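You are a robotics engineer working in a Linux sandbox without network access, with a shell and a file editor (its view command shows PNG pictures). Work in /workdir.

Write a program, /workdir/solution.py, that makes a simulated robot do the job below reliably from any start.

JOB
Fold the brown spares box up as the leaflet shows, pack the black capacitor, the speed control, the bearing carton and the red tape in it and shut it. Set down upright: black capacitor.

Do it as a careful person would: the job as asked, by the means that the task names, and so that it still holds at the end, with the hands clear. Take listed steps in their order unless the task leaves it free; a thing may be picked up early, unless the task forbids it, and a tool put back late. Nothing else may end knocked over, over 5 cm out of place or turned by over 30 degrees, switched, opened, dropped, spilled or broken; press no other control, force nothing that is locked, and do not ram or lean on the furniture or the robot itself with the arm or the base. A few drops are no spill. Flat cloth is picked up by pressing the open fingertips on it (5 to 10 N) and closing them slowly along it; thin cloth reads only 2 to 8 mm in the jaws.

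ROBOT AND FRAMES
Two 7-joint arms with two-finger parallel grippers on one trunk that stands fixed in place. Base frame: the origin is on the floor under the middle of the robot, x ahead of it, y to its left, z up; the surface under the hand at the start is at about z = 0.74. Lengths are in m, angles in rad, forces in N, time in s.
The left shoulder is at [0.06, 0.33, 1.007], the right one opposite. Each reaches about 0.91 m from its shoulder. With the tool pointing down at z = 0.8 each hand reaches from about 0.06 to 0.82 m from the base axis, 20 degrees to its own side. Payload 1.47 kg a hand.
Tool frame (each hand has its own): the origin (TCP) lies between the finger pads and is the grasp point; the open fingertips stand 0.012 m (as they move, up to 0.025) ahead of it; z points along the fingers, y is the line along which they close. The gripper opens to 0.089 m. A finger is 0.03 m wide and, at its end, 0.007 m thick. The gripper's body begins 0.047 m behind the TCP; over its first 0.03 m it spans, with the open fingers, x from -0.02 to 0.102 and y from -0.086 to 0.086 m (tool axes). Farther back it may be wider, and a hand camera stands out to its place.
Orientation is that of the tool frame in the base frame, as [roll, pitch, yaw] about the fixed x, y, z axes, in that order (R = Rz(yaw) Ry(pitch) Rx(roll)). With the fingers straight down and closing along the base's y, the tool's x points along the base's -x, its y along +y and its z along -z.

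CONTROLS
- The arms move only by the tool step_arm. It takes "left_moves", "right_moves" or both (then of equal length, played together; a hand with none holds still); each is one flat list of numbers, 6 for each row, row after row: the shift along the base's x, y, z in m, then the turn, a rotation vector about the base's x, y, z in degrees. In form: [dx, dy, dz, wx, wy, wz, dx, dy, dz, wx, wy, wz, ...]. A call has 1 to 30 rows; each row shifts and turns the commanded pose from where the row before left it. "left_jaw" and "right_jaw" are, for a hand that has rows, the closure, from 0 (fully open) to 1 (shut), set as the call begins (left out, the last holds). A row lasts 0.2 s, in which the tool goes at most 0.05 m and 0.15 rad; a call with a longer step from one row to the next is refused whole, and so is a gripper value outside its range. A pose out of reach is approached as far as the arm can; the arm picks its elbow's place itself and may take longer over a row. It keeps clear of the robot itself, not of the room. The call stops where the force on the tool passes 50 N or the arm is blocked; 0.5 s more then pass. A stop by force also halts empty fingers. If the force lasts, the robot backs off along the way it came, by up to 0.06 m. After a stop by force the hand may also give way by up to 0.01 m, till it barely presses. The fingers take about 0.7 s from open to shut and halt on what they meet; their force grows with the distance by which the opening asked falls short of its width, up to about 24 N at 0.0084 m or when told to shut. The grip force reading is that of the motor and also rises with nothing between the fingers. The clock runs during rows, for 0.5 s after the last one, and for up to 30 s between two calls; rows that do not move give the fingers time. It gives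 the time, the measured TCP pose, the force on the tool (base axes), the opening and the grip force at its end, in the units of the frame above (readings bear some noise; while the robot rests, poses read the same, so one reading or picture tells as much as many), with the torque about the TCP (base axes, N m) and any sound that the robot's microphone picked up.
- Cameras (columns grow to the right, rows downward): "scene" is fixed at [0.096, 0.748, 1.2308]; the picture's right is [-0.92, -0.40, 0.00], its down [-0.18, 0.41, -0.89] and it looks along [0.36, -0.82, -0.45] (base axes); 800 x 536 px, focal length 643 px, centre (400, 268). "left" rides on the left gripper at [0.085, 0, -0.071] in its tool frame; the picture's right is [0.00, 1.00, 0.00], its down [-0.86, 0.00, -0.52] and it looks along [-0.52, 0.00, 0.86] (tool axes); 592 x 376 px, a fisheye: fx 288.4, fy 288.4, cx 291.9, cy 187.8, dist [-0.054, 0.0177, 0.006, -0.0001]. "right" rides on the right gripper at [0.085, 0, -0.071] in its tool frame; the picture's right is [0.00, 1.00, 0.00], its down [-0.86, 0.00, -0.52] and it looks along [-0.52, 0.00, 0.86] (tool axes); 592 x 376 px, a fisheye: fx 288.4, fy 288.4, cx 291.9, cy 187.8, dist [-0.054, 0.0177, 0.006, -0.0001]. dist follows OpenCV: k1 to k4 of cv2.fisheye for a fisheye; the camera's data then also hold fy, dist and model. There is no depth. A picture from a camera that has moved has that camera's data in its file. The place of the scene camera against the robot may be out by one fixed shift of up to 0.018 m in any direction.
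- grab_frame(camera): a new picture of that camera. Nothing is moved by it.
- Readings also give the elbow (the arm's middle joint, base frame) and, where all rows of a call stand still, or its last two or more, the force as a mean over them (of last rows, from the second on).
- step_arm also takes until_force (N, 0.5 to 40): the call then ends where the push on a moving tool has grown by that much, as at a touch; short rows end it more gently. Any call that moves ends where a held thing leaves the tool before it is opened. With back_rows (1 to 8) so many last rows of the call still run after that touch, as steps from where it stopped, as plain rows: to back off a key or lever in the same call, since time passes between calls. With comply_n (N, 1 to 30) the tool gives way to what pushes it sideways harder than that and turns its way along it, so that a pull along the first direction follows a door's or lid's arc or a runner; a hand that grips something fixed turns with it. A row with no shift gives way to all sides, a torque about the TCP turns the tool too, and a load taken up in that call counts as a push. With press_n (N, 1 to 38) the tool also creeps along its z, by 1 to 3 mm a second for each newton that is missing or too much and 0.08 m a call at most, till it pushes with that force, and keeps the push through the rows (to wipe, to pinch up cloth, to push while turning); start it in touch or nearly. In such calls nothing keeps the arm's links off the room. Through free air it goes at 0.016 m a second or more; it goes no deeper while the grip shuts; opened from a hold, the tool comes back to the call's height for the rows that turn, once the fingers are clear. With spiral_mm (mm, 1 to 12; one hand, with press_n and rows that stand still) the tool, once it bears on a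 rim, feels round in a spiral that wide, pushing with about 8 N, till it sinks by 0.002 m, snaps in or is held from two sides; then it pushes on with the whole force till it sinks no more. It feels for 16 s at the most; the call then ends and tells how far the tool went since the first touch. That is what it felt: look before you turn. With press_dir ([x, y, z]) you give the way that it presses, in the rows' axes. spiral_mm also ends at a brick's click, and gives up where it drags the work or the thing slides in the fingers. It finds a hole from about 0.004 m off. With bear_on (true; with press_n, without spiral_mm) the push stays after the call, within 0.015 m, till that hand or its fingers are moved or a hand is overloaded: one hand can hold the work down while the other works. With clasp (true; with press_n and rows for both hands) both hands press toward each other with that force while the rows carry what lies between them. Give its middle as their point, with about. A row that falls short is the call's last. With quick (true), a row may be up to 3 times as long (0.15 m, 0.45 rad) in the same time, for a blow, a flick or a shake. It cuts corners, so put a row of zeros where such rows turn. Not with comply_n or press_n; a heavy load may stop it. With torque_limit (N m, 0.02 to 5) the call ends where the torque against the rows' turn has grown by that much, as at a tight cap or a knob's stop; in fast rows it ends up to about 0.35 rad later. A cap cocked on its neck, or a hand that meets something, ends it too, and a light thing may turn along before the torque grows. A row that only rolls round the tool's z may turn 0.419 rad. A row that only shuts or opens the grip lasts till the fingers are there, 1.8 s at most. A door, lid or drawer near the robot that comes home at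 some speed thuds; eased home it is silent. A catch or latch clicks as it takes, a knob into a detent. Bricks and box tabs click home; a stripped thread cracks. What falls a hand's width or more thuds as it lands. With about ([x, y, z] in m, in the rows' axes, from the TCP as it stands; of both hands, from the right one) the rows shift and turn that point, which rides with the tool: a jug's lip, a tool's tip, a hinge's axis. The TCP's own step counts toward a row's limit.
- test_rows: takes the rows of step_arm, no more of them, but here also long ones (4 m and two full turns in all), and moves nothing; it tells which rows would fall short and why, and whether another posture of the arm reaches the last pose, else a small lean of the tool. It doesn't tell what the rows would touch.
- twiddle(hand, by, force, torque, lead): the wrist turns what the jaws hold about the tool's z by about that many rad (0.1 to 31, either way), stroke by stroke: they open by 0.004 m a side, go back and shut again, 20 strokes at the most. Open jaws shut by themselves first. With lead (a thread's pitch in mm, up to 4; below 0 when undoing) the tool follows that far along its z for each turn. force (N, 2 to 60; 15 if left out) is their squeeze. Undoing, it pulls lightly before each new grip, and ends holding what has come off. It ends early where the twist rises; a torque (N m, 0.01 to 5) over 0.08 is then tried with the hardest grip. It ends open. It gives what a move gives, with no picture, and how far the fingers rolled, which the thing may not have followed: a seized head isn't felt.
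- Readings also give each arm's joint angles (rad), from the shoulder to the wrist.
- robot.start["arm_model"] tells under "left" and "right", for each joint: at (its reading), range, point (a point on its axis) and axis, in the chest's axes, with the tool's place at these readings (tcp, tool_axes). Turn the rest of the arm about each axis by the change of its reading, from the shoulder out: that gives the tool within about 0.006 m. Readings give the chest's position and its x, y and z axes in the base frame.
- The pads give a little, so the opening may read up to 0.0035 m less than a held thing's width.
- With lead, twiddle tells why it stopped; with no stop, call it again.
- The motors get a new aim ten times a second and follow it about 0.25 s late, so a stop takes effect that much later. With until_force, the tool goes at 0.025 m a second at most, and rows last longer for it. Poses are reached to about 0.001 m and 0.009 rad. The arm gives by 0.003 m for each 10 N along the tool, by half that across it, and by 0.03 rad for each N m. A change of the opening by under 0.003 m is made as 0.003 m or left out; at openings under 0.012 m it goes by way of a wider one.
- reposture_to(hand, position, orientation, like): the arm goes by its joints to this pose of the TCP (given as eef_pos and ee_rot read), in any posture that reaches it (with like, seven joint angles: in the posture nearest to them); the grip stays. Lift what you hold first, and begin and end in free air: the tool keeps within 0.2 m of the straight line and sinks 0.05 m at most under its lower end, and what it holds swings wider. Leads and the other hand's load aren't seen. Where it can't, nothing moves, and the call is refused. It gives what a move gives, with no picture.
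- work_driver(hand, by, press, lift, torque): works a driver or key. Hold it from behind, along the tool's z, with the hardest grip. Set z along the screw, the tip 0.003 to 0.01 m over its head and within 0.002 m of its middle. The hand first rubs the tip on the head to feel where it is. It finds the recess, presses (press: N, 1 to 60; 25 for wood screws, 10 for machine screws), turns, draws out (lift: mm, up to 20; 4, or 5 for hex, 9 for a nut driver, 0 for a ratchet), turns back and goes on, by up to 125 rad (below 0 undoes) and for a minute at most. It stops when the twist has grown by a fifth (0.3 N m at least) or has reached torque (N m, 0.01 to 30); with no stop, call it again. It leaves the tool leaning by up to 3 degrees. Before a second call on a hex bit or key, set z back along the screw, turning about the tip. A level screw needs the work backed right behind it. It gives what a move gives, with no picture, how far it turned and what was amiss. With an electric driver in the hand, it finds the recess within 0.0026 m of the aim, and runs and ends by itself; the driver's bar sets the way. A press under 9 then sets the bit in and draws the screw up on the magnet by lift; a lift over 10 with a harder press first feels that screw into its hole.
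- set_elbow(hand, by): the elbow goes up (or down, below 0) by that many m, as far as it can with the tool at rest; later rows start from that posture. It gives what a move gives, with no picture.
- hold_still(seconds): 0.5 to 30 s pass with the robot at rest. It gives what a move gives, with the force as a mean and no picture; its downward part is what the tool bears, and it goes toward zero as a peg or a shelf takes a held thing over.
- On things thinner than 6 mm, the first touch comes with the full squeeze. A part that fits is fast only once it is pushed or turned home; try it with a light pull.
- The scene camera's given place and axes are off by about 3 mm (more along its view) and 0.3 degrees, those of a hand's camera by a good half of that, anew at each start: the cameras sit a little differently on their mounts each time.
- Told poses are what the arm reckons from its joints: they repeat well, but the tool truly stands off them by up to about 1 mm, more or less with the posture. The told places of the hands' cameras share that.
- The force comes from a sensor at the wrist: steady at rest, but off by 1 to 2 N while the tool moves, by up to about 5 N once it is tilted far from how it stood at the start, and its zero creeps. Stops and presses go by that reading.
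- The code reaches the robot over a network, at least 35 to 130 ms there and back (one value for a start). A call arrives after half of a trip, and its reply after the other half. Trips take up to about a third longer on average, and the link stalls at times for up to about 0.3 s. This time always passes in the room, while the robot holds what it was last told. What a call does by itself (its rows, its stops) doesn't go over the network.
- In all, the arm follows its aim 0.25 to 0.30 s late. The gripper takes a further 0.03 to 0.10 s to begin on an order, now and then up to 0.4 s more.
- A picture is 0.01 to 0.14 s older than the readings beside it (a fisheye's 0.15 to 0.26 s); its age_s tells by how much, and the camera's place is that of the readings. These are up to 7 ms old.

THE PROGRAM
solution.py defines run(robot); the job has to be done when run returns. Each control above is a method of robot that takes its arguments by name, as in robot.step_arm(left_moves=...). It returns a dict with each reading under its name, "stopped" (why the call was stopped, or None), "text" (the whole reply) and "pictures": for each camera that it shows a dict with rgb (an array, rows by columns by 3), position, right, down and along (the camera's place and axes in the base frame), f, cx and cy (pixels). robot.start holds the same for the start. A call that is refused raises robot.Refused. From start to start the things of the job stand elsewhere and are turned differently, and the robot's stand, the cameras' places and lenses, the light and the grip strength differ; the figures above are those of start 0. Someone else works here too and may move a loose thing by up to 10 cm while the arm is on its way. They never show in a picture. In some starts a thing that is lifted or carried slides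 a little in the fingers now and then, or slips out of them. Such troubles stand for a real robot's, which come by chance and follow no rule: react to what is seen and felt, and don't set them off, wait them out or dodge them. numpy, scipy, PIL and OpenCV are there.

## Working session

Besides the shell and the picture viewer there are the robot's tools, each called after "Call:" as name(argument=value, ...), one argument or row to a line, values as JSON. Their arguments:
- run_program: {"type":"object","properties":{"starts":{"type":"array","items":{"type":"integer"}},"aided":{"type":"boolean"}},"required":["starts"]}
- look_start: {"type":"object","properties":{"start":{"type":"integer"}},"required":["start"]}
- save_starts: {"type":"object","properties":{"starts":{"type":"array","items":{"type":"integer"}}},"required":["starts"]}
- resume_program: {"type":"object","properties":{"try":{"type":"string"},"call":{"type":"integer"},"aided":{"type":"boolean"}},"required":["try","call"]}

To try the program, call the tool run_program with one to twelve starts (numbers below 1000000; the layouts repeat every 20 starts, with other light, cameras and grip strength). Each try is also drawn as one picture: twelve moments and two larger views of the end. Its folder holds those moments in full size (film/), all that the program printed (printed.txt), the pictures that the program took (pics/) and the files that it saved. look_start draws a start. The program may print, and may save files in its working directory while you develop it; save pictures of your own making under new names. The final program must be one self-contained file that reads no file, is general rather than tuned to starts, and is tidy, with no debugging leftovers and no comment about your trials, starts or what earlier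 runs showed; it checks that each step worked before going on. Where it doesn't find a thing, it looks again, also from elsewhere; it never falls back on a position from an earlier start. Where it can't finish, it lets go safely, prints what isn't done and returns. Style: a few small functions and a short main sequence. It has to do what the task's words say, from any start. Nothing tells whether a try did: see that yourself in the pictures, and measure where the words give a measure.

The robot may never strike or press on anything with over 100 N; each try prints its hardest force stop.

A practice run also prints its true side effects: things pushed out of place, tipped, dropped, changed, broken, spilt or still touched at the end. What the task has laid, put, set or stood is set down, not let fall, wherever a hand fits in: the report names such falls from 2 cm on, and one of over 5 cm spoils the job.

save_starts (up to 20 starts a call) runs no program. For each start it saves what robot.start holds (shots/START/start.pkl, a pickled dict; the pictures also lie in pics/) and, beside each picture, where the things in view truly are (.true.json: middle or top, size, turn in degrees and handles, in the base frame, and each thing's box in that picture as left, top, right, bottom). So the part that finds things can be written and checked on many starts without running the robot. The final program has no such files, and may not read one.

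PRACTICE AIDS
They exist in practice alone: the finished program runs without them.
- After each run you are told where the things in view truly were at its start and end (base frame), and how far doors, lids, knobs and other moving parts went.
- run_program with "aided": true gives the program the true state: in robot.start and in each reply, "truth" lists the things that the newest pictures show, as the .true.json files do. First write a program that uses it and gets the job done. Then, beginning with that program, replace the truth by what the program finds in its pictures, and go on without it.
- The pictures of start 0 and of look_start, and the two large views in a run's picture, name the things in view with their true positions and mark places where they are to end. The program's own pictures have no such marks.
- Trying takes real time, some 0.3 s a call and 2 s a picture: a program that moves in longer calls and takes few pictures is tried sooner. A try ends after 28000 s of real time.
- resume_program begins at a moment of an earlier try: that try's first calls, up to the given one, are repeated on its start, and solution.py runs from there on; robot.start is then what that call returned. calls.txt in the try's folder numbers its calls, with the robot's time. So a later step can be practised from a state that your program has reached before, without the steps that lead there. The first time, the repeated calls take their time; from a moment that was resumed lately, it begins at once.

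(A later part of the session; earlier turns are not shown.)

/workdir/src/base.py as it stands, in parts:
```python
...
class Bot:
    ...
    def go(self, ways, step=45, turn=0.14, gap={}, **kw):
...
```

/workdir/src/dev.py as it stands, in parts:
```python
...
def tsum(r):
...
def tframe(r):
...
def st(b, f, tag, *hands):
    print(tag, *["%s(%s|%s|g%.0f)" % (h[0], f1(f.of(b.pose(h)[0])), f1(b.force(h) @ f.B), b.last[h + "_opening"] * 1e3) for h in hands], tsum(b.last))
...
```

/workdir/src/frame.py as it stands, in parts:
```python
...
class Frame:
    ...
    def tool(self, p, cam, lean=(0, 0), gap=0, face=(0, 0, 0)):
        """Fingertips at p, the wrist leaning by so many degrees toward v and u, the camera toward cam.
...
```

```bash
cd /workdir && cat mk.sh && cat src/base.py src/frame.py src/dev.py src/t4.py && ls runs
```

```text
cd /workdir; cat src/base.py src/frame.py src/dev.py $(for a in "$@"; do echo src/$a.py; done) > solution.py; python3 -m py_compile solution.py
import numpy as np
import cv2
from scipy.spatial.transform import Rotation as Rot

np.set_printoptions(suppress=True, precision=1, linewidth=200)
HANDS = ("left", "right")
X, Y, Z = np.eye(3)
FLIP = np.diag([1.0, -1.0, -1.0])
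SHOULDER = {"left": np.array([60.0, 330.0]), "right": np.array([60.0, -330.0])}
TIP = 24.7


def rot(axis, deg):
    a = np.asarray(axis, float)
    return Rot.from_rotvec(a / np.linalg.norm(a) * np.radians(deg)).as_matrix()


def wrap(deg):
    return (deg + 180) % 360 - 180


def heading(v):
    return np.degrees(np.arctan2(v[1], v[0]))


def split(hand, p, R):
    """Lean (a level rotation vector) and the camera's heading, unwrapped over the wrist's range."""
    axis = np.cross(-Z, R[:, 2])
    lean = axis / (np.linalg.norm(axis) + 1e-12) * np.arccos(np.clip(-R[2, 2], -1, 1))
    out = heading(p[:2] - SHOULDER[hand])
    return lean, out + wrap(heading(Rot.from_rotvec(-lean).apply(R[:, 0])) - out)


class Bot:
    def __init__(self, robot):
        self.r = robot
        self.last = robot.start
        if "left_eef_pos" not in self.last:
            self.last = robot.hold_still(seconds=0.5)
        self.aim = {}
        self.sync()

    def pose(self, h):
        R = Rot.from_euler("xyz", self.last[h + "_ee_rot"]).as_matrix()
        return np.array(self.last[h + "_eef_pos"]) * 1e3 + R[:, 2] * TIP, R

    def force(self, h):
        return np.array(self.last[h + "_contact_force"])

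    def sync(self, hands=HANDS):
        for h in hands:
            self.aim[h] = self.pose(h)

    def between(self, start, goal, step, turn):
        ends = {h: (split(h, *start[h]), split(h, *goal[h])) for h in goal}
        n = 1
        for h, ((l0, a0), (l1, a1)) in ends.items():
            angle = np.linalg.norm(l1 - l0) + np.radians(abs(a1 - a0))
            way = np.linalg.norm(goal[h][0] - start[h][0])
            n = max(n, way / step, (way + TIP * angle) / 48, angle / turn)
        n = int(np.ceil(n - 1e-6))
        for s in np.arange(1, n + 1) / n:
            yield {h: (start[h][0] + s * (goal[h][0] - start[h][0]),
                       Rot.from_rotvec(l0 + s * (l1 - l0)).as_matrix() @ rot(Z, a0 + s * (a1 - a0)) @ FLIP)
                   for h, ((l0, a0), (l1, a1)) in ends.items()}

    def go(self, ways, step=45, turn=0.14, gap={}, **kw):
        ways = {h: w if isinstance(w, list) else [w] for h, w in ways.items()}
        poses = [{h: self.aim[h] for h in ways}]
        for i in range(max(map(len, ways.values()))):
            s = step[i] if isinstance(step, (list, tuple)) else step
            poses += self.between(poses[-1], {h: w[min(i, len(w) - 1)] for h, w in ways.items()}, s, turn)
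        for k in range(0, len(poses) - 1, 30):
            part = poses[k:k + 31]
            args = {h + "_jaw": float(np.clip(1 - g / 88.8, 0, 1)) for h, g in gap.items()}
            for h in ways:
                rows = []
                for a, c in zip(part, part[1:]):
                    (p0, R0), (p1, R1) = a[h], c[h]
                    rows += [*(p1 - p0 - TIP * (R1 - R0)[:, 2]) / 1e3, *Rot.from_matrix(R1 @ R0.T).as_rotvec(degrees=True)]
                args[h + "_moves"] = [float(v) for v in rows]
            self.last = self.r.step_arm(**args, **kw)
            self.aim.update(part[-1])
            for l in self.last["text"].split("\n"):
                if not l.startswith(("clock", "left_", "right_", "chest", "left joints", "right joints", "hardest", "stops so")): print("  !", l[:170])
            if self.last["stopped"]:
                self.sync(ways)
                if "until_force" not in kw: raise RuntimeError("stopped")
                return False
            short = [h for h in ways if h + " hand out of reach" in self.last["text"]]
            if short:
                self.sync(short)
                raise RuntimeError("short")
        return True


TABLE = 740.0
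CARD = 2.6


def unit(v):
    v = np.asarray(v, float)
    return v / np.linalg.norm(v)


def reach_of(gap):
    """How far the fingertips stand ahead of the tool's origin at this opening."""
    return np.interp(gap, [0, 21.6, 44.8, 66.7, 78, 88.8], [24.7, 25.4, 23.8, 19.7, 16.6, 12.7])


def polar(deg):
    return np.array([np.cos(np.radians(deg)), np.sin(np.radians(deg))])


class Frame:
    """Axes on the box's floor: v across it toward the robot, u toward the lid, z up."""

    def __init__(self, x, y, lid_heading):
        self.o = np.array([x, y, TABLE])
        self.heading = lid_heading
        u = np.r_[polar(lid_heading), 0]
        self.B = np.c_[np.cross(u, Z) * -np.sign(u[1]), u, Z]

    def at(self, p):
        return self.o + np.asarray(p, float) @ self.B.T

    def of(self, p):
        return (np.asarray(p) - self.o) @ self.B

    def tool(self, p, cam, lean=(0, 0), gap=0, face=(0, 0, 0)):
        """Fingertips at p, the wrist leaning by so many degrees toward v and u, the camera toward cam.
        With face, p is meant for the point that lies so far from their middle along the closing line."""
        z = -self.B @ unit([*np.tan(np.radians(lean)), 1])
        x = self.B @ np.r_[cam, 0]
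        x = unit(x - Z * (x @ z) / z[2])
        y = np.cross(z, x)
        side = np.linalg.norm(face) * np.sign(y @ self.B @ face)
        return self.at(p) - y * side - z * (reach_of(gap) - TIP), np.c_[x, y, z]


def hold_down(b, hand, pose, newtons):
    """From just above the card, press the fingertips on it, straight down."""
    b.sync([hand])
    zero = b.force(hand)
    p, R = pose
    back = unit(np.r_[SHOULDER[hand] - p[:2], 0])
    give = lambda n: n * (0.25 * back - 0.55 * Z)
    b.go({hand: [(p, R), (p + give(newtons), R)]}, step=[8, 4])
    for _ in range(3):
        f = b.force(hand) - zero
        if abs(f[2] - newtons) < 0.2 * newtons and np.hypot(*f[:2]) < 0.15 * newtons:
            break
        b.go({hand: (b.aim[hand][0] + give(newtons - f[2]) + 0.5 * np.r_[f[:2], 0], R)}, step=4)
    print(" hold", _, b.force(hand) - zero)
SHORT = {"left side": "LS", "right side": "RS", "left front ear": "LFE", "right front ear": "RFE", "left back ear": "LBE", "right back ear": "RBE",
         "front wall": "FW", "wall top": "WT", "inner wall": "IW", "back wall": "BW", "lid": "LID", "left lid wing": "LW", "right lid wing": "RW", "lid flap": "FL"}
def tsum(r):
    out = []
    for t in r.get("truth") or []:
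        n = t["name"]
        if n == "brown spares box":
            out.append("box %d,%d,%d %d t%d" % (*np.round(np.array(t["centre"]) * 1e3), t["yaw"], t.get("tilt")))
        elif n[17:] in SHORT and abs(t["now"]) > 0.9:
            out.append("%s %d" % (SHORT[n[17:]], round(t["now"])))
    return " ".join(sorted(out))
def tbox(r):
    T = {t["name"]: t for t in r["truth"]}
    t = T["brown spares box"]
    return np.array([t["centre"][0], t["centre"][1], 0.74]) * 1e3, rot(Z, t["yaw"])
def f1(v):
    return ",".join("%.1f" % x for x in v)
def tframe(r):
    T = {t["name"][17:]: t for t in r["truth"] if t["name"].startswith("brown spares box")}
    pts = [((0, 0), T[""]["centre"])]
    for n, q in (("left side", (-96.5, 0)), ("right side", (96.5, 0)), ("front wall", (0, -81.5)), ("back wall", (0, 81.5))):
        if n in T: pts.append((q, T[n]["pivot"]))
    a = np.array([complex(*p[0]) for p in pts]); c = np.array([complex(*p[1][:2]) for p in pts]) * 1e3
    w = ((c - c.mean()) * np.conj(a - a.mean())).sum() + 3000 * np.exp(1j * np.radians(T[""]["yaw"]))
    w /= abs(w)
    o = c.mean() - w * a.mean()
    return Frame(o.real, o.imag, np.degrees(np.angle(w)) + 90)
def st(b, f, tag, *hands):
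    print(tag, *["%s(%s|%s|g%.0f)" % (h[0], f1(f.of(b.pose(h)[0])), f1(b.force(h) @ f.B), b.last[h + "_opening"] * 1e3) for h in hands], tsum(b.last))
def snap(b, cam="scene"):
    r = b.r.grab_frame(camera=cam)
    b.last["truth"] = r.get("truth")
V, U = np.array([1., 0]), np.array([0., 1])
def run(robot):
    b = Bot(robot)
    f = tframe(robot.start)
    edge = 378
    g = Frame(edge + 100, f.o[1], -90)
    b.go(dict(left=[f.tool([-170, 62, 60], -V, gap=89), f.tool([-170, 62, 10], -V, gap=89)]))
    b.sync()
    b.go(dict(left=[f.tool([-168, 62, -.5], -V, gap=89), f.tool([-155, 62, -.5], -V, gap=89), g.tool([-190, 62, -.5], -V, gap=89), g.tool([-158, 62, -.5], -V, gap=89)]), step=6)
    st(b, g, "pushed", "left")
    f = tframe(b.last)
    P = lambda v, z, lean=35, u=0: f.tool([v, u, z], -U, (lean, 20), face=(-6, 0, 0))
    b.go(dict(left=[f.tool([-163, 62, 15], -V, gap=89), f.tool([-122, 0, 12], -V, (-10, 0), gap=89)], right=P(165, 60)), gap=dict(right=0))
    hold_down(b, "left", f.tool([-122, 0, 5], -V, (-10, 0), gap=89), 20)
    b.go(dict(right=[P(165, -18), P(126, -18)]), step=15)
    arc = lambda a, m: P(*(polar(a) * 240 + (-96.5, 0) + np.array([-17.5, -18]) * m))
    for a in (15, 30, 45, 55):
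        b.go(dict(right=[arc(x, 1) for x in np.linspace(a - 10, a, 3)]), step=10)
        st(b, f, a, "right")
    snap(b)
    b.go(dict(right=[arc(x, 1) for x in np.linspace(55, 15, 5)]), step=15)
    b.go(dict(left=f.tool([-122, 0, 45], -V, (-10, 0), gap=89), right=arc(0, 1)), step=8)
    st(b, f, "down", "right")
    f = tframe(b.last)
    b.go(dict(left=[f.tool([-30, 0, 45], -V, gap=89), f.tool([-30, 0, 12], -V, gap=89)]))
    hold_down(b, "left", f.tool([-30, 0, 2.6], -V, gap=89), 20)
    path = [(124, -8), (120, 5), (112, 16), (100, 24), (90, 30), (78, 29), (67, 23)]
    b.go(dict(right=[P(*p) for p in path]), step=5)
    st(b, f, "near", "right")
    b.go(dict(right=P(130, 70)))
    st(b, f, "off", "right")
    # wing
    f = tframe(b.last)
    b.go(dict(left=[f.tool([-30, 0, 80], -V, gap=89), f.tool([-45, 210, 80], -V, (-10, -15), gap=89), f.tool([-45, 210, 15], -V, (-10, 0), gap=89)], right=P(150, 70, u=210)))
    hold_down(b, "left", f.tool([-45, 210, 5], -V, (-10, 0), gap=89), 20)
    b.go(dict(right=[P(150, -18, u=210), P(117, -15, u=210)]), step=15)
    path = [(115, -6), (111, 5), (104, 14), (94, 21), (85, 26), (76, 25), (68, 19)]
    b.go(dict(right=[P(*p, u=210) for p in path]), step=5)
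    st(b, f, "wing", "right")
    for p in ((63, 13, 15), (60, 9, 5), (60, 5, 5), (60, -2, 5)):
        b.go(dict(right=P(*p, u=210)), step=5)
        st(b, f, "wing", "right")
        b.go(dict(right=[P(*q, u=210) for q in path[::-1][:3] + [(115, 25)]]), step=10)
        st(b, f, "off", "right")
        b.go(dict(right=[P(*q, u=210) for q in path[-3:]]), step=10)
    b.go(dict(right=P(130, 70, u=210)))
    snap(b)
002_start14
003_start3
004_start3
005_start3
006_start3
007_start3
008_start3
009_start3
010_start3
011_start3
012_start3
013_start3
014_start3
015_start3
016_start3
017_start3
018_start3
019_start3
020_start3
```

View /workdir/start0/pics/000_scene.png

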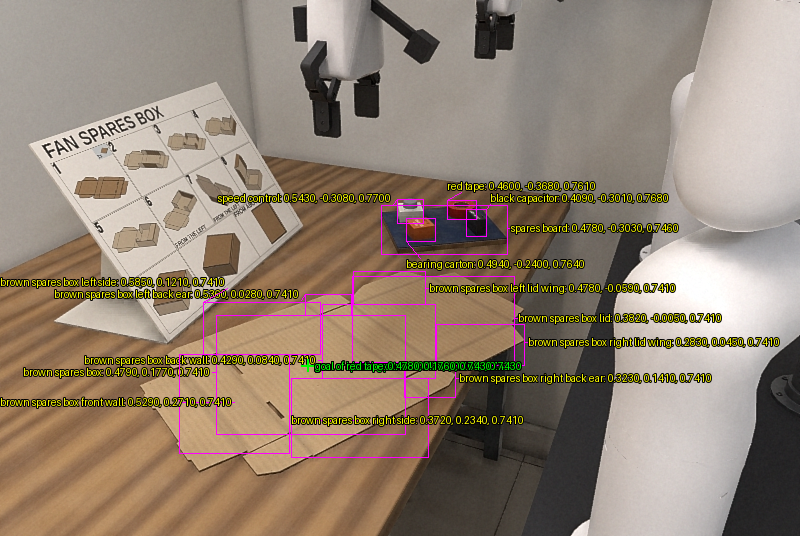

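```bash
cd /workdir && python3 - <<'E'
s=open('src/t4.py').read()
s=s.replace('''    b.go(dict(left=[f.tool([-170, 62, 60], -V, gap=89), f.tool([-170, 62, 10], -V, gap=89)]))''','''    b.go(dict(left=[f.tool([-170, 62, 60], -V, (12, 0), gap=89), f.tool([-170, 62, 10], -V, (12, 0), gap=89)]))''')
s=s.replace('''[f.tool([-168, 62, -.5], -V, gap=89), f.tool([-155, 62, -.5], -V, gap=89), g.tool([-190, 62, -.5], -V, gap=89), g.tool([-158, 62, -.5], -V, gap=89)]''','''[f.tool([-168, 62, 2.3], -V, (12, 0), gap=89), f.tool([-155, 62, 2.3], -V, (12, 0), gap=89), g.tool([-190, 62, 2.3], -V, (12, 0), gap=89), g.tool([-158, 62, 2.3], -V, (12, 0), gap=89)]''')
open('src/t4.py','w').write(s)
E
sh mk.sh t4; ls v; ls runs/002_start14/pics
```

```text
a.png
m0.png
m1.png
000_left.json
000_left.png
000_right.json
000_right.png
000_scene.json
000_scene.png
003_left.json
003_left.png
006_left.json
006_left.png
008_left.json
008_left.png
010_left.json
010_left.png
013_left.json
013_left.png
015_left.json
015_left.png
018_left.json
018_left.png
020_left.json
020_left.png
022_left.json
022_left.png
025_left.json
025_left.png
```

Call:
run_program(
  starts=[3],
  aided=true,
)

```text
start 3: the program crashed; ended at 29 s after 10 calls; force stops 0; side effects: spares box left side is still touched; spares box right side is still touched; picture: runs/021_start3/film.png
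truly, at the start (base frame, m): brown spares box middle [0.589, 0.152, 0.741], turned 166.0 degrees; black capacitor middle [0.624, -0.295, 0.768], turned -155.0 degrees; brown spares box inside top [0.588, 0.15, 0.743], turned 166.0 degrees; speed control middle [0.58, -0.422, 0.77], turned -166.0 degrees; bearing carton middle [0.659, -0.394, 0.764], turned -152.0 degrees; red tape middle [0.546, -0.326, 0.761], turned -160.0 degrees; brown spares box right back ear middle [0.446, 0.079, 0.741], turned to 0.0 degrees (shut 90.0, open 0.0); brown spares box right side middle [0.472, 0.182, 0.741], turned to 0.0 degrees (shut 90.0, open 0.0); brown spares box back wall middle [0.563, 0.049, 0.741], turned to -0.0 degrees (shut 90.0, open 0.0); brown spares box right lid wing middle [0.43, -0.024, 0.741], turned to 0.0 degrees (shut 90.0, open 0.0); brown spares box right front ear middle [0.498, 0.286, 0.741], turned to -0.0 degrees (shut 90.0, open 0.0); brown spares box lid middle [0.538, -0.048, 0.741], turned to 0.0 degrees (shut 90.0, open 0.0); brown spares box front wall middle [0.615, 0.254, 0.741], turned to -0.0 degrees (shut 90.0, open 0.0); brown spares box wall top middle [0.622, 0.281, 0.741], turned to -0.0 degrees (shut 90.0, open 0.0); brown spares box left back ear middle [0.68, 0.02, 0.741], turned to 0.0 degrees (shut 90.0, open 0.0); brown spares box left side middle [0.706, 0.122, 0.741], turned to 0.0 degrees (shut 90.0, open 0.0)
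truly, at the end (base frame, m): brown spares box middle [0.512, 0.16, 0.822], turned 177.0 degrees; black capacitor middle [0.624, -0.295, 0.768], turned -155.0 degrees; brown spares box inside top [0.514, 0.158, 0.823], turned 177.0 degrees; speed control middle [0.58, -0.422, 0.77], turned -166.0 degrees; bearing carton middle [0.659, -0.394, 0.764], turned -152.0 degrees; red tape middle [0.546, -0.326, 0.761], turned -160.0 degrees; brown spares box left side middle [0.6, 0.155, 0.745], turned to 40.0 degrees (shut 90.0, open 0.0); brown spares box right side middle [0.435, 0.164, 0.914], turned to 5.1 degrees (shut 90.0, open 0.0); brown spares box right back ear middle [0.43, 0.059, 0.914], turned to 0.0 degrees (shut 90.0, open 0.0); brown spares box left front ear middle [0.605, 0.263, 0.745], turned to 0.2 degrees (shut 90.0, open 0.0); brown spares box left back ear middle [0.594, 0.05, 0.745], turned to 0.2 degrees (shut 90.0, open 0.0); brown spares box right front ear middle [0.441, 0.272, 0.914], turned to 0.0 degrees (shut 90.0, open 0.0); brown spares box front wall middle [0.518, 0.266, 0.821], turned to 0.0 degrees (shut 90.0, open 0.0); brown spares box back wall middle [0.511, 0.055, 0.825], turned to 12.1 degrees (shut 90.0, open 0.0); brown spares box wall top middle [0.52, 0.293, 0.821], turned to 0.0 degrees (shut 90.0, open 0.0); brown spares box inner wall middle [0.521, 0.32, 0.821], turned to -0.0 degrees (shut 90.0, open 0.0)
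truly, parts that move: brown spares box right back ear turns from 90 (shut) to 0 (open) degrees: 0 at the start, 0 to 0 on the way, 0 at the end; brown spares box right side turns from 90 (shut) to 0 (open) degrees: 0 at the start, 0 to 5.1 on the way, 5.1 at the end; brown spares box back wall turns from 90 (shut) to 0 (open) degrees: -0 at the start, -0 to 12.1 on the way, 12.1 at the end; brown spares box right lid wing turns from 90 (shut) to 0 (open) degrees: 0 at the start, 0 to 0 on the way, 0 at the end; brown spares box right front ear turns from 90 (shut) to 0 (open) degrees: -0 at the start, -0 to -0 on the way, 0 at the end; brown spares box lid turns from 90 (shut) to 0 (open) degrees: 0 at the start, 0 to 0 on the way, 0 at the end; brown spares box front wall turns from 90 (shut) to 0 (open) degrees: -0 at the start, -0 to -0 on the way, 0 at the end; brown spares box wall top turns from 90 (shut) to 0 (open) degrees: -0 at the start, -0 to -0 on the way, 0 at the end
pushed l(-160.5,61.8,-9.8|-0.2,-0.3,0.0|g89) box 478,161,742 177 t0
 hold 1 [-0.2 -0.2 18.7]
15 r(123.7,-1.1,41.1|1.9,-0.6,0.9|g0) BW 2 LS 9 RS 2 box 484,161,776 177 t17
30 r(99.1,-1.0,99.3|1.8,0.8,0.3|g0) BW 6 LS 23 RS 4 box 494,160,799 177 t31
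45 r(61.8,-1.6,148.6|2.0,-0.3,-0.1|g0) BW 11 LS 37 RS 4 box 509,160,818 177 t46
  ! right hand out of reach, approached as far as the arm can: row 4 (row 4: the arm would meet the other arm; short by 0.007 m and 0.0 rad)
Traceback (most recent call last):
  File "solution.py", line 204, in run
    b.go(dict(right=[arc(x, 1) for x in np.linspace(a - 10, a, 3)]), step=10)
    ~~~~^^^^^^^^^^^^^^^^^^^^^^^^^^^^^^^^^^^^^^^^^^^^^^^^^^^^^^^^^^^^^^^^^^^^^
  File "solution.py", line 93, in go
    raise RuntimeError("short")
RuntimeError: short
```

View /workdir/runs/021_start3/film.png

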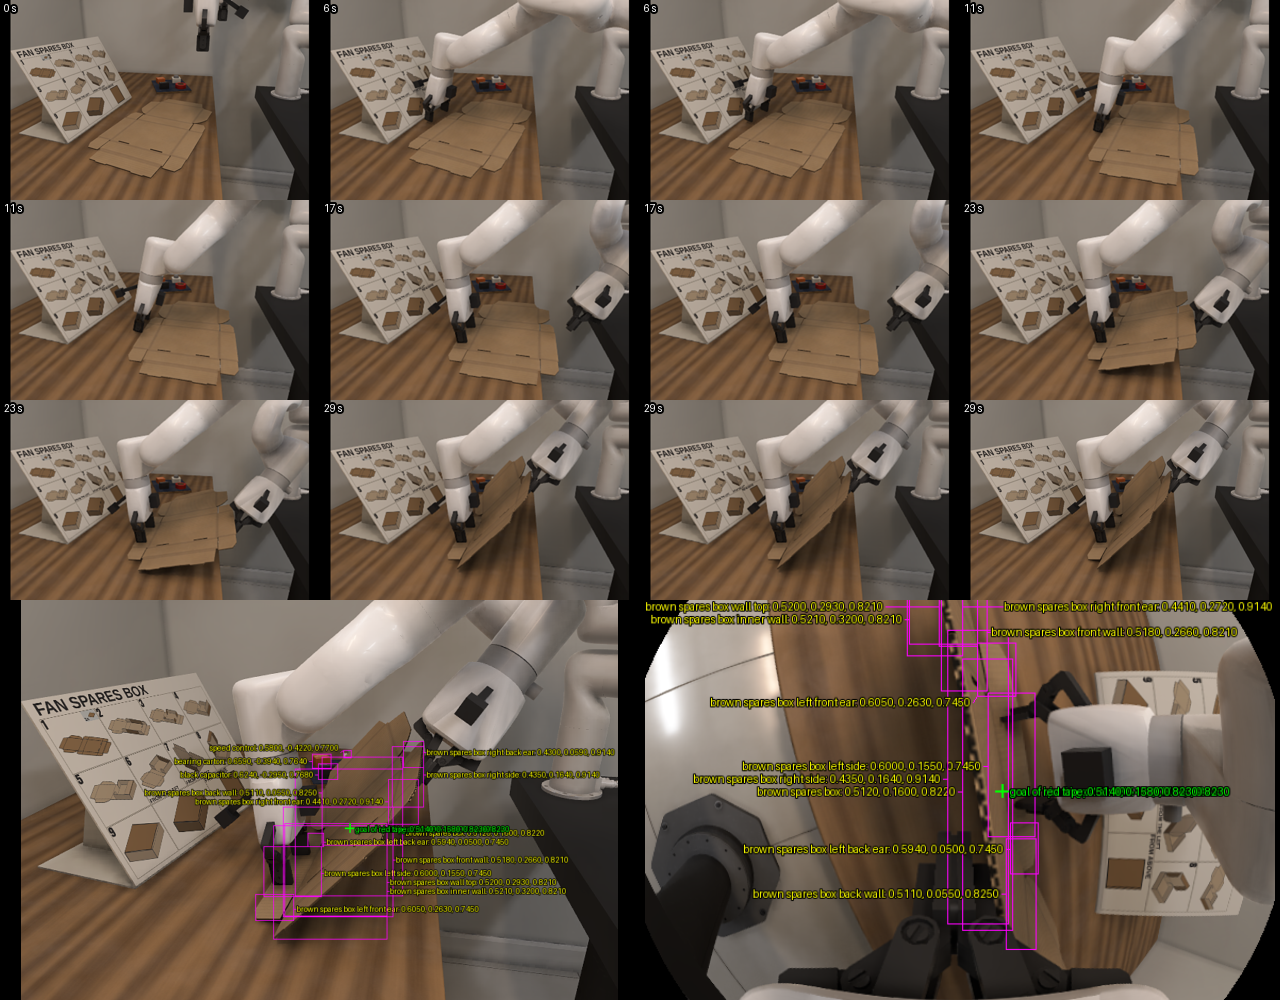

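```bash
cd /workdir && python3 - <<'E'
s=open('src/t4.py').read()
s=s.replace("for a in (15, 30, 45, 55):","for a in (15, 30, 46):").replace("np.linspace(55, 15, 5)","np.linspace(46, 15, 5)")
open('src/t4.py','w').write(s)
E
sh mk.sh t4
```

```text
(no output)
```

Call:
run_program(
  starts=[3],
  aided=true,
)

```text
start 3: the program ran to its end; ended at 82 s after 36 calls; force stops 0; side effects: spares box lid is still touched; picture: runs/022_start3/film.png
truly, at the start (base frame, m): brown spares box middle [0.589, 0.152, 0.741], turned 166.0 degrees; black capacitor middle [0.624, -0.295, 0.768], turned -155.0 degrees; brown spares box inside top [0.588, 0.15, 0.743], turned 166.0 degrees; speed control middle [0.58, -0.422, 0.77], turned -166.0 degrees; bearing carton middle [0.659, -0.394, 0.764], turned -152.0 degrees; red tape middle [0.546, -0.326, 0.761], turned -160.0 degrees; brown spares box right back ear middle [0.446, 0.079, 0.741], turned to 0.0 degrees (shut 90.0, open 0.0); brown spares box right side middle [0.472, 0.182, 0.741], turned to 0.0 degrees (shut 90.0, open 0.0); brown spares box back wall middle [0.563, 0.049, 0.741], turned to -0.0 degrees (shut 90.0, open 0.0); brown spares box right lid wing middle [0.43, -0.024, 0.741], turned to 0.0 degrees (shut 90.0, open 0.0); brown spares box right front ear middle [0.498, 0.286, 0.741], turned to -0.0 degrees (shut 90.0, open 0.0); brown spares box lid middle [0.538, -0.048, 0.741], turned to 0.0 degrees (shut 90.0, open 0.0); brown spares box front wall middle [0.615, 0.254, 0.741], turned to -0.0 degrees (shut 90.0, open 0.0); brown spares box wall top middle [0.622, 0.281, 0.741], turned to -0.0 degrees (shut 90.0, open 0.0); brown spares box left back ear middle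 [0.68, 0.02, 0.741], turned to 0.0 degrees (shut 90.0, open 0.0); brown spares box left side middle [0.706, 0.122, 0.741], turned to 0.0 degrees (shut 90.0, open 0.0)
truly, at the end (base frame, m): brown spares box middle [0.518, 0.16, 0.742], turned 175.0 degrees; black capacitor middle [0.624, -0.295, 0.768], turned -155.0 degrees; brown spares box inside top [0.518, 0.158, 0.743], turned 175.0 degrees; speed control middle [0.58, -0.422, 0.77], turned -166.0 degrees; bearing carton middle [0.659, -0.394, 0.764], turned -152.0 degrees; red tape middle [0.546, -0.326, 0.761], turned -160.0 degrees; brown spares box lid middle [0.501, -0.046, 0.741], turned to 0.1 degrees (shut 90.0, open 0.0); brown spares box left lid wing middle [0.61, -0.058, 0.742], turned to 1.4 degrees (shut 90.0, open 0.0); brown spares box right lid wing middle [0.412, -0.041, 0.76], turned to 100.0 degrees (shut 90.0, open 0.0); brown spares box lid flap middle [0.493, -0.141, 0.742], turned to 0.3 degrees (shut 90.0, open 0.0); brown spares box back wall middle [0.509, 0.054, 0.741], turned to -0.1 degrees (shut 90.0, open 0.0); brown spares box left back ear middle [0.628, 0.045, 0.748], turned to 0.2 degrees (shut 90.0, open 0.0); brown spares box right back ear middle [0.403, 0.064, 0.763], turned to -0.0 degrees (shut 90.0, open 0.0); brown spares box left side middle [0.637, 0.15, 0.748], turned to 14.6 degrees (shut 90.0, open 0.0); brown spares box right side middle [0.411, 0.169, 0.763], turned to 64.8 degrees (shut 90.0, open 0.0); spares board middle [0.603, -0.361, 0.746], turned -160.0 degrees
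truly, parts that move: brown spares box right back ear turns from 90 (shut) to 0 (open) degrees: 0 at the start, 0 to 0 on the way, -0 at the end; brown spares box right side turns from 90 (shut) to 0 (open) degrees: 0 at the start, 0 to 130.9 on the way, 64.8 at the end; brown spares box back wall turns from 90 (shut) to 0 (open) degrees: -0 at the start, -0.1 to 11.3 on the way, -0.1 at the end; brown spares box right lid wing turns from 90 (shut) to 0 (open) degrees: 0 at the start, 0 to 172 on the way, 100 at the end; brown spares box right front ear turns from 90 (shut) to 0 (open) degrees: -0 at the start, -0.1 to -0 on the way, -0.1 at the end; brown spares box lid turns from 90 (shut) to 0 (open) degrees: 0 at the start, 0 to 0.1 on the way, 0.1 at the end; brown spares box front wall turns from 90 (shut) to 0 (open) degrees: -0 at the start, -0 to 0.1 on the way, 0 at the end; brown spares box wall top turns from 90 (shut) to 0 (open) degrees: -0 at the start, -0 to -0 on the way, -0 at the end
pushed l(-161.9,61.6,-9.4|-0.6,-0.2,0.7|g89) box 479,162,742 177 t0
 hold 1 [-0.9 -0.4 18.5]
15 r(124.1,-1.4,41.1|2.7,0.7,0.6|g0) BW 2 LS 9 RS 2 box 485,162,776 177 t17
30 r(99.1,-1.2,99.0|1.8,0.9,0.2|g0) BW 6 LS 23 RS 3 box 495,162,799 177 t31
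46 r(58.2,-1.8,152.0|2.2,0.4,-0.2|g0) BW 11 LS 38 RS 5 box 511,162,819 177 t47
down r(131.1,-2.5,-20.3|1.1,0.5,1.2|g0) LS 15 RS 1 box 504,160,742 176 t0
 hold 0 [ 1.5  0.5 16.1]
near r(78.3,-2.8,20.2|7.7,2.6,3.6|g0) LS 15 RS 131 box 513,159,741 175 t0
off r(134.8,-1.2,67.7|1.2,0.3,1.3|g0) LS 15 RS 65 box 513,159,741 175 t0
 hold 2 [ 1.9 -0.6 18. ]
wing r(80.1,208.6,14.5|11.6,0.1,3.8|g0) LS 15 LW 2 RS 65 RW 131 box 518,160,742 175 t0
wing r(70.2,208.8,13.2|5.6,1.0,5.1|g0) LS 15 LW 2 RS 65 RW 159 box 518,160,742 175 t0
off r(119.4,208.0,22.2|1.2,0.5,1.3|g0) LS 15 LW 2 RS 65 RW 82 box 518,160,742 175 t0
wing r(65.8,209.5,10.7|4.2,0.5,5.1|g0) LS 15 LW 1 RS 65 RW 171 box 518,160,742 175 t0
off r(119.9,208.8,22.0|0.6,0.4,1.3|g0) LS 15 LW 1 RS 65 RW 91 box 518,160,742 175 t0
wing r(68.0,208.5,9.6|8.2,0.3,12.2|g0) LS 15 LW 1 RS 65 RW 172 box 518,160,742 175 t0
off r(119.6,208.8,21.8|0.9,0.4,1.2|g0) LS 15 LW 1 RS 65 RW 96 box 518,160,742 175 t0
wing r(70.7,208.3,9.0|15.5,4.6,29.3|g0) LS 15 LW 1 RS 65 RW 172 box 518,160,742 175 t0
off r(119.3,207.8,22.0|0.9,0.6,1.2|g0) LS 15 LW 1 RS 65 RW 100 box 518,160,742 175 t0
```

```bash
cd /workdir && cut -c1-110 runs/022_start3/calls.txt | head -24
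```

```text
1 5.8 s step_arm
2 11.0 s step_arm
3 15.7 s step_arm
4 17.3 s step_arm
5 18.1 s step_arm
6 20.5 s step_arm
7 23.0 s step_arm
8 25.4 s step_arm
9 27.8 s step_arm
10 27.8 s grab_frame
11 31.0 s step_arm
12 33.2 s step_arm
13 34.4 s step_arm
14 36.2 s step_arm
15 41.6 s step_arm
16 42.8 s step_arm
17 46.0 s step_arm
18 47.7 s step_arm
19 48.7 s step_arm
20 49.5 s step_arm
21 51.9 s step_arm
22 56.1 s step_arm
23 57.3 s step_arm
24 59.7 s step_arm
```

```bash
cd /workdir && cat > src/t5.py <<'E'
V, U = np.array([1., 0]), np.array([0., 1])
def run(robot):
    b = Bot(robot)
    f = tframe(robot.start)
    P = lambda v, z, lean=20, u=0: f.tool([v, u, z], -U, (lean, 20), face=(-6, 0, 0))
    def cyc(end, wait=0):
        nonlocal f
        f = tframe(b.last)
        b.go(dict(right=[P(120, 35), P(100, 35), P(85, 33), P(*end)]), step=[30, 10, 10, 10])
        if wait: b.last = robot.hold_still(seconds=wait)
        st(b, f, "in %s %s" % (end, wait), "right")
        b.go(dict(right=[P(85, 33), P(125, 35)]), step=15)
        print("   ", tsum(b.last))
    b.go(dict(right=P(130, 35)))
    cyc((74, 29))
    cyc((74, 29))
    cyc((74, 29), 20)
    cyc((74, 29))
    cyc((70, 25))
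    cyc((70, 25))
    cyc((70, 25))
    cyc((66, 15, 10))
    cyc((66, 10, 10))
    cyc((66, 10, 10), 20)
E
sh mk.sh t5
```

```text
(no output)
```

Call:
resume_program(
  try="022_start3",
  call=16,
  aided=true,
)

```text
start 3: the program crashed; ended at 92 s after 17 calls; force stops 0; side effects: spares box is still touched; spares box right side is still touched; picture: runs/023_start3/film.png
truly, at the start (base frame, m): brown spares box middle [0.589, 0.152, 0.741], turned 166.0 degrees; black capacitor middle [0.624, -0.295, 0.768], turned -155.0 degrees; brown spares box inside top [0.588, 0.15, 0.743], turned 166.0 degrees; speed control middle [0.58, -0.422, 0.77], turned -166.0 degrees; bearing carton middle [0.659, -0.394, 0.764], turned -152.0 degrees; red tape middle [0.546, -0.326, 0.761], turned -160.0 degrees; brown spares box right back ear middle [0.446, 0.079, 0.741], turned to 0.0 degrees (shut 90.0, open 0.0); brown spares box right side middle [0.472, 0.182, 0.741], turned to 0.0 degrees (shut 90.0, open 0.0); brown spares box back wall middle [0.563, 0.049, 0.741], turned to -0.0 degrees (shut 90.0, open 0.0); brown spares box right lid wing middle [0.43, -0.024, 0.741], turned to 0.0 degrees (shut 90.0, open 0.0); brown spares box right front ear middle [0.498, 0.286, 0.741], turned to -0.0 degrees (shut 90.0, open 0.0); brown spares box lid middle [0.538, -0.048, 0.741], turned to 0.0 degrees (shut 90.0, open 0.0); brown spares box front wall middle [0.615, 0.254, 0.741], turned to -0.0 degrees (shut 90.0, open 0.0); brown spares box wall top middle [0.622, 0.281, 0.741], turned to -0.0 degrees (shut 90.0, open 0.0); brown spares box left back ear middle [0.68, 0.02, 0.741], turned to 0.0 degrees (shut 90.0, open 0.0);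 brown spares box left side middle [0.706, 0.122, 0.741], turned to 0.0 degrees (shut 90.0, open 0.0)
truly, at the end (base frame, m): brown spares box middle [0.512, 0.159, 0.741], turned 175.0 degrees; black capacitor middle [0.624, -0.295, 0.768], turned -155.0 degrees; brown spares box inside top [0.512, 0.158, 0.743], turned 175.0 degrees; speed control middle [0.58, -0.422, 0.77], turned -166.0 degrees; bearing carton middle [0.659, -0.394, 0.764], turned -152.0 degrees; red tape middle [0.546, -0.326, 0.761], turned -160.0 degrees; brown spares box right side middle [0.435, 0.167, 0.757], turned to 139.5 degrees (shut 90.0, open 0.0); brown spares box left side middle [0.632, 0.148, 0.748], turned to 14.6 degrees (shut 90.0, open 0.0); brown spares box right back ear middle [0.422, 0.062, 0.76], turned to -8.4 degrees (shut 90.0, open 0.0); brown spares box front wall middle [0.522, 0.265, 0.742], turned to 0.0 degrees (shut 90.0, open 0.0); brown spares box back wall middle [0.503, 0.054, 0.741], turned to 0.1 degrees (shut 90.0, open 0.0); brown spares box right front ear middle [0.442, 0.274, 0.76], turned to -8.5 degrees (shut 90.0, open 0.0); brown spares box wall top middle [0.525, 0.292, 0.742], turned to -0.0 degrees (shut 90.0, open 0.0); brown spares box left back ear middle [0.622, 0.044, 0.748], turned to 0.2 degrees (shut 90.0, open 0.0); brown spares box left front ear middle [0.642, 0.255, 0.748], turned to 0.2 degrees (shut 90.0, open 0.0); brown spares box inner wall middle [0.527, 0.319, 0.742], turned to -0.0 degrees (shut 90.0, open 0.0)
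truly, parts that move: brown spares box right back ear turns from 90 (shut) to 0 (open) degrees: 0 at the start, -8.4 to 0 on the way, -8.4 at the end; brown spares box right side turns from 90 (shut) to 0 (open) degrees: 0 at the start, 0 to 139.5 on the way, 139.5 at the end; brown spares box back wall turns from 90 (shut) to 0 (open) degrees: -0 at the start, -0 to 11.3 on the way, 0.1 at the end; brown spares box right lid wing turns from 90 (shut) to 0 (open) degrees: 0 at the start, 0 to 0 on the way, 0 at the end; brown spares box right front ear turns from 90 (shut) to 0 (open) degrees: -0 at the start, -8.5 to -0 on the way, -8.5 at the end; brown spares box lid turns from 90 (shut) to 0 (open) degrees: 0 at the start, 0 to 0 on the way, -0 at the end; brown spares box front wall turns from 90 (shut) to 0 (open) degrees: -0 at the start, -0 to 0.1 on the way, 0 at the end; brown spares box wall top turns from 90 (shut) to 0 (open) degrees: -0 at the start, -0 to -0 on the way, -0 at the end
in (74, 29) 0 r(82.5,-1.7,25.7|5.8,1.0,2.1|g0) LS 15 RS 132 box 513,159,741 175 t0
    LS 15 RS 68 box 513,159,741 175 t0
in (74, 29) 0 r(82.3,-1.7,26.7|5.5,0.9,2.0|g0) LS 15 RS 131 box 513,159,741 175 t0
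    LS 15 RS 70 box 513,159,741 175 t0
in (74, 29) 20 r(81.5,-2.1,27.0|4.9,0.4,2.1|g0) LS 15 RS 133 box 513,159,741 175 t0
    LS 15 RS 79 box 513,159,741 175 t0
in (74, 29) 0 r(81.0,-1.9,27.4|4.4,-0.0,2.1|g0) LS 15 RS 133 box 513,159,741 175 t0
    LS 15 RS 79 box 513,159,741 175 t0
in (70, 25) 0 r(80.3,-2.0,24.5|8.7,2.8,5.1|g0) LS 15 RBE -3 RFE -3 RS 136 box 513,159,741 175 t0
    LS 15 RBE -1 RFE -1 RS 80 box 513,159,741 175 t0
in (70, 25) 0 r(80.5,-1.3,24.0|9.5,3.5,4.7|g0) LS 15 RBE -3 RFE -3 RS 136 box 512,159,741 175 t0
    LS 15 RBE -1 RFE -1 RS 80 box 512,159,741 175 t0
in (70, 25) 0 r(80.6,-1.8,24.4|8.5,2.4,4.3|g0) LS 15 RBE -3 RFE -3 RS 136 box 512,159,741 175 t0
    LS 15 RBE -1 RFE -1 RS 80 box 512,159,741 175 t0
  ! right hand out of reach, approached as far as the arm can: row 8 (row 8: the arm would meet the other arm; short by 0.006 m and 0.035 rad)
Traceback (most recent call last):
  File "solution.py", line 208, in run
    cyc((66, 15, 10))
    ~~~^^^^^^^^^^^^^^
  File "solution.py", line 195, in cyc
    b.go(dict(right=[P(120, 35), P(100, 35), P(85, 33), P(*end)]), step=[30, 10, 10, 10])
    ~~~~^^^^^^^^^^^^^^^^^^^^^^^^^^^^^^^^^^^^^^^^^^^^^^^^^^^^^^^^^^^^^^^^^^^^^^^^^^^^^^^^^
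  File "solution.py", line 93, in go
    raise RuntimeError("short")
RuntimeError: short
```

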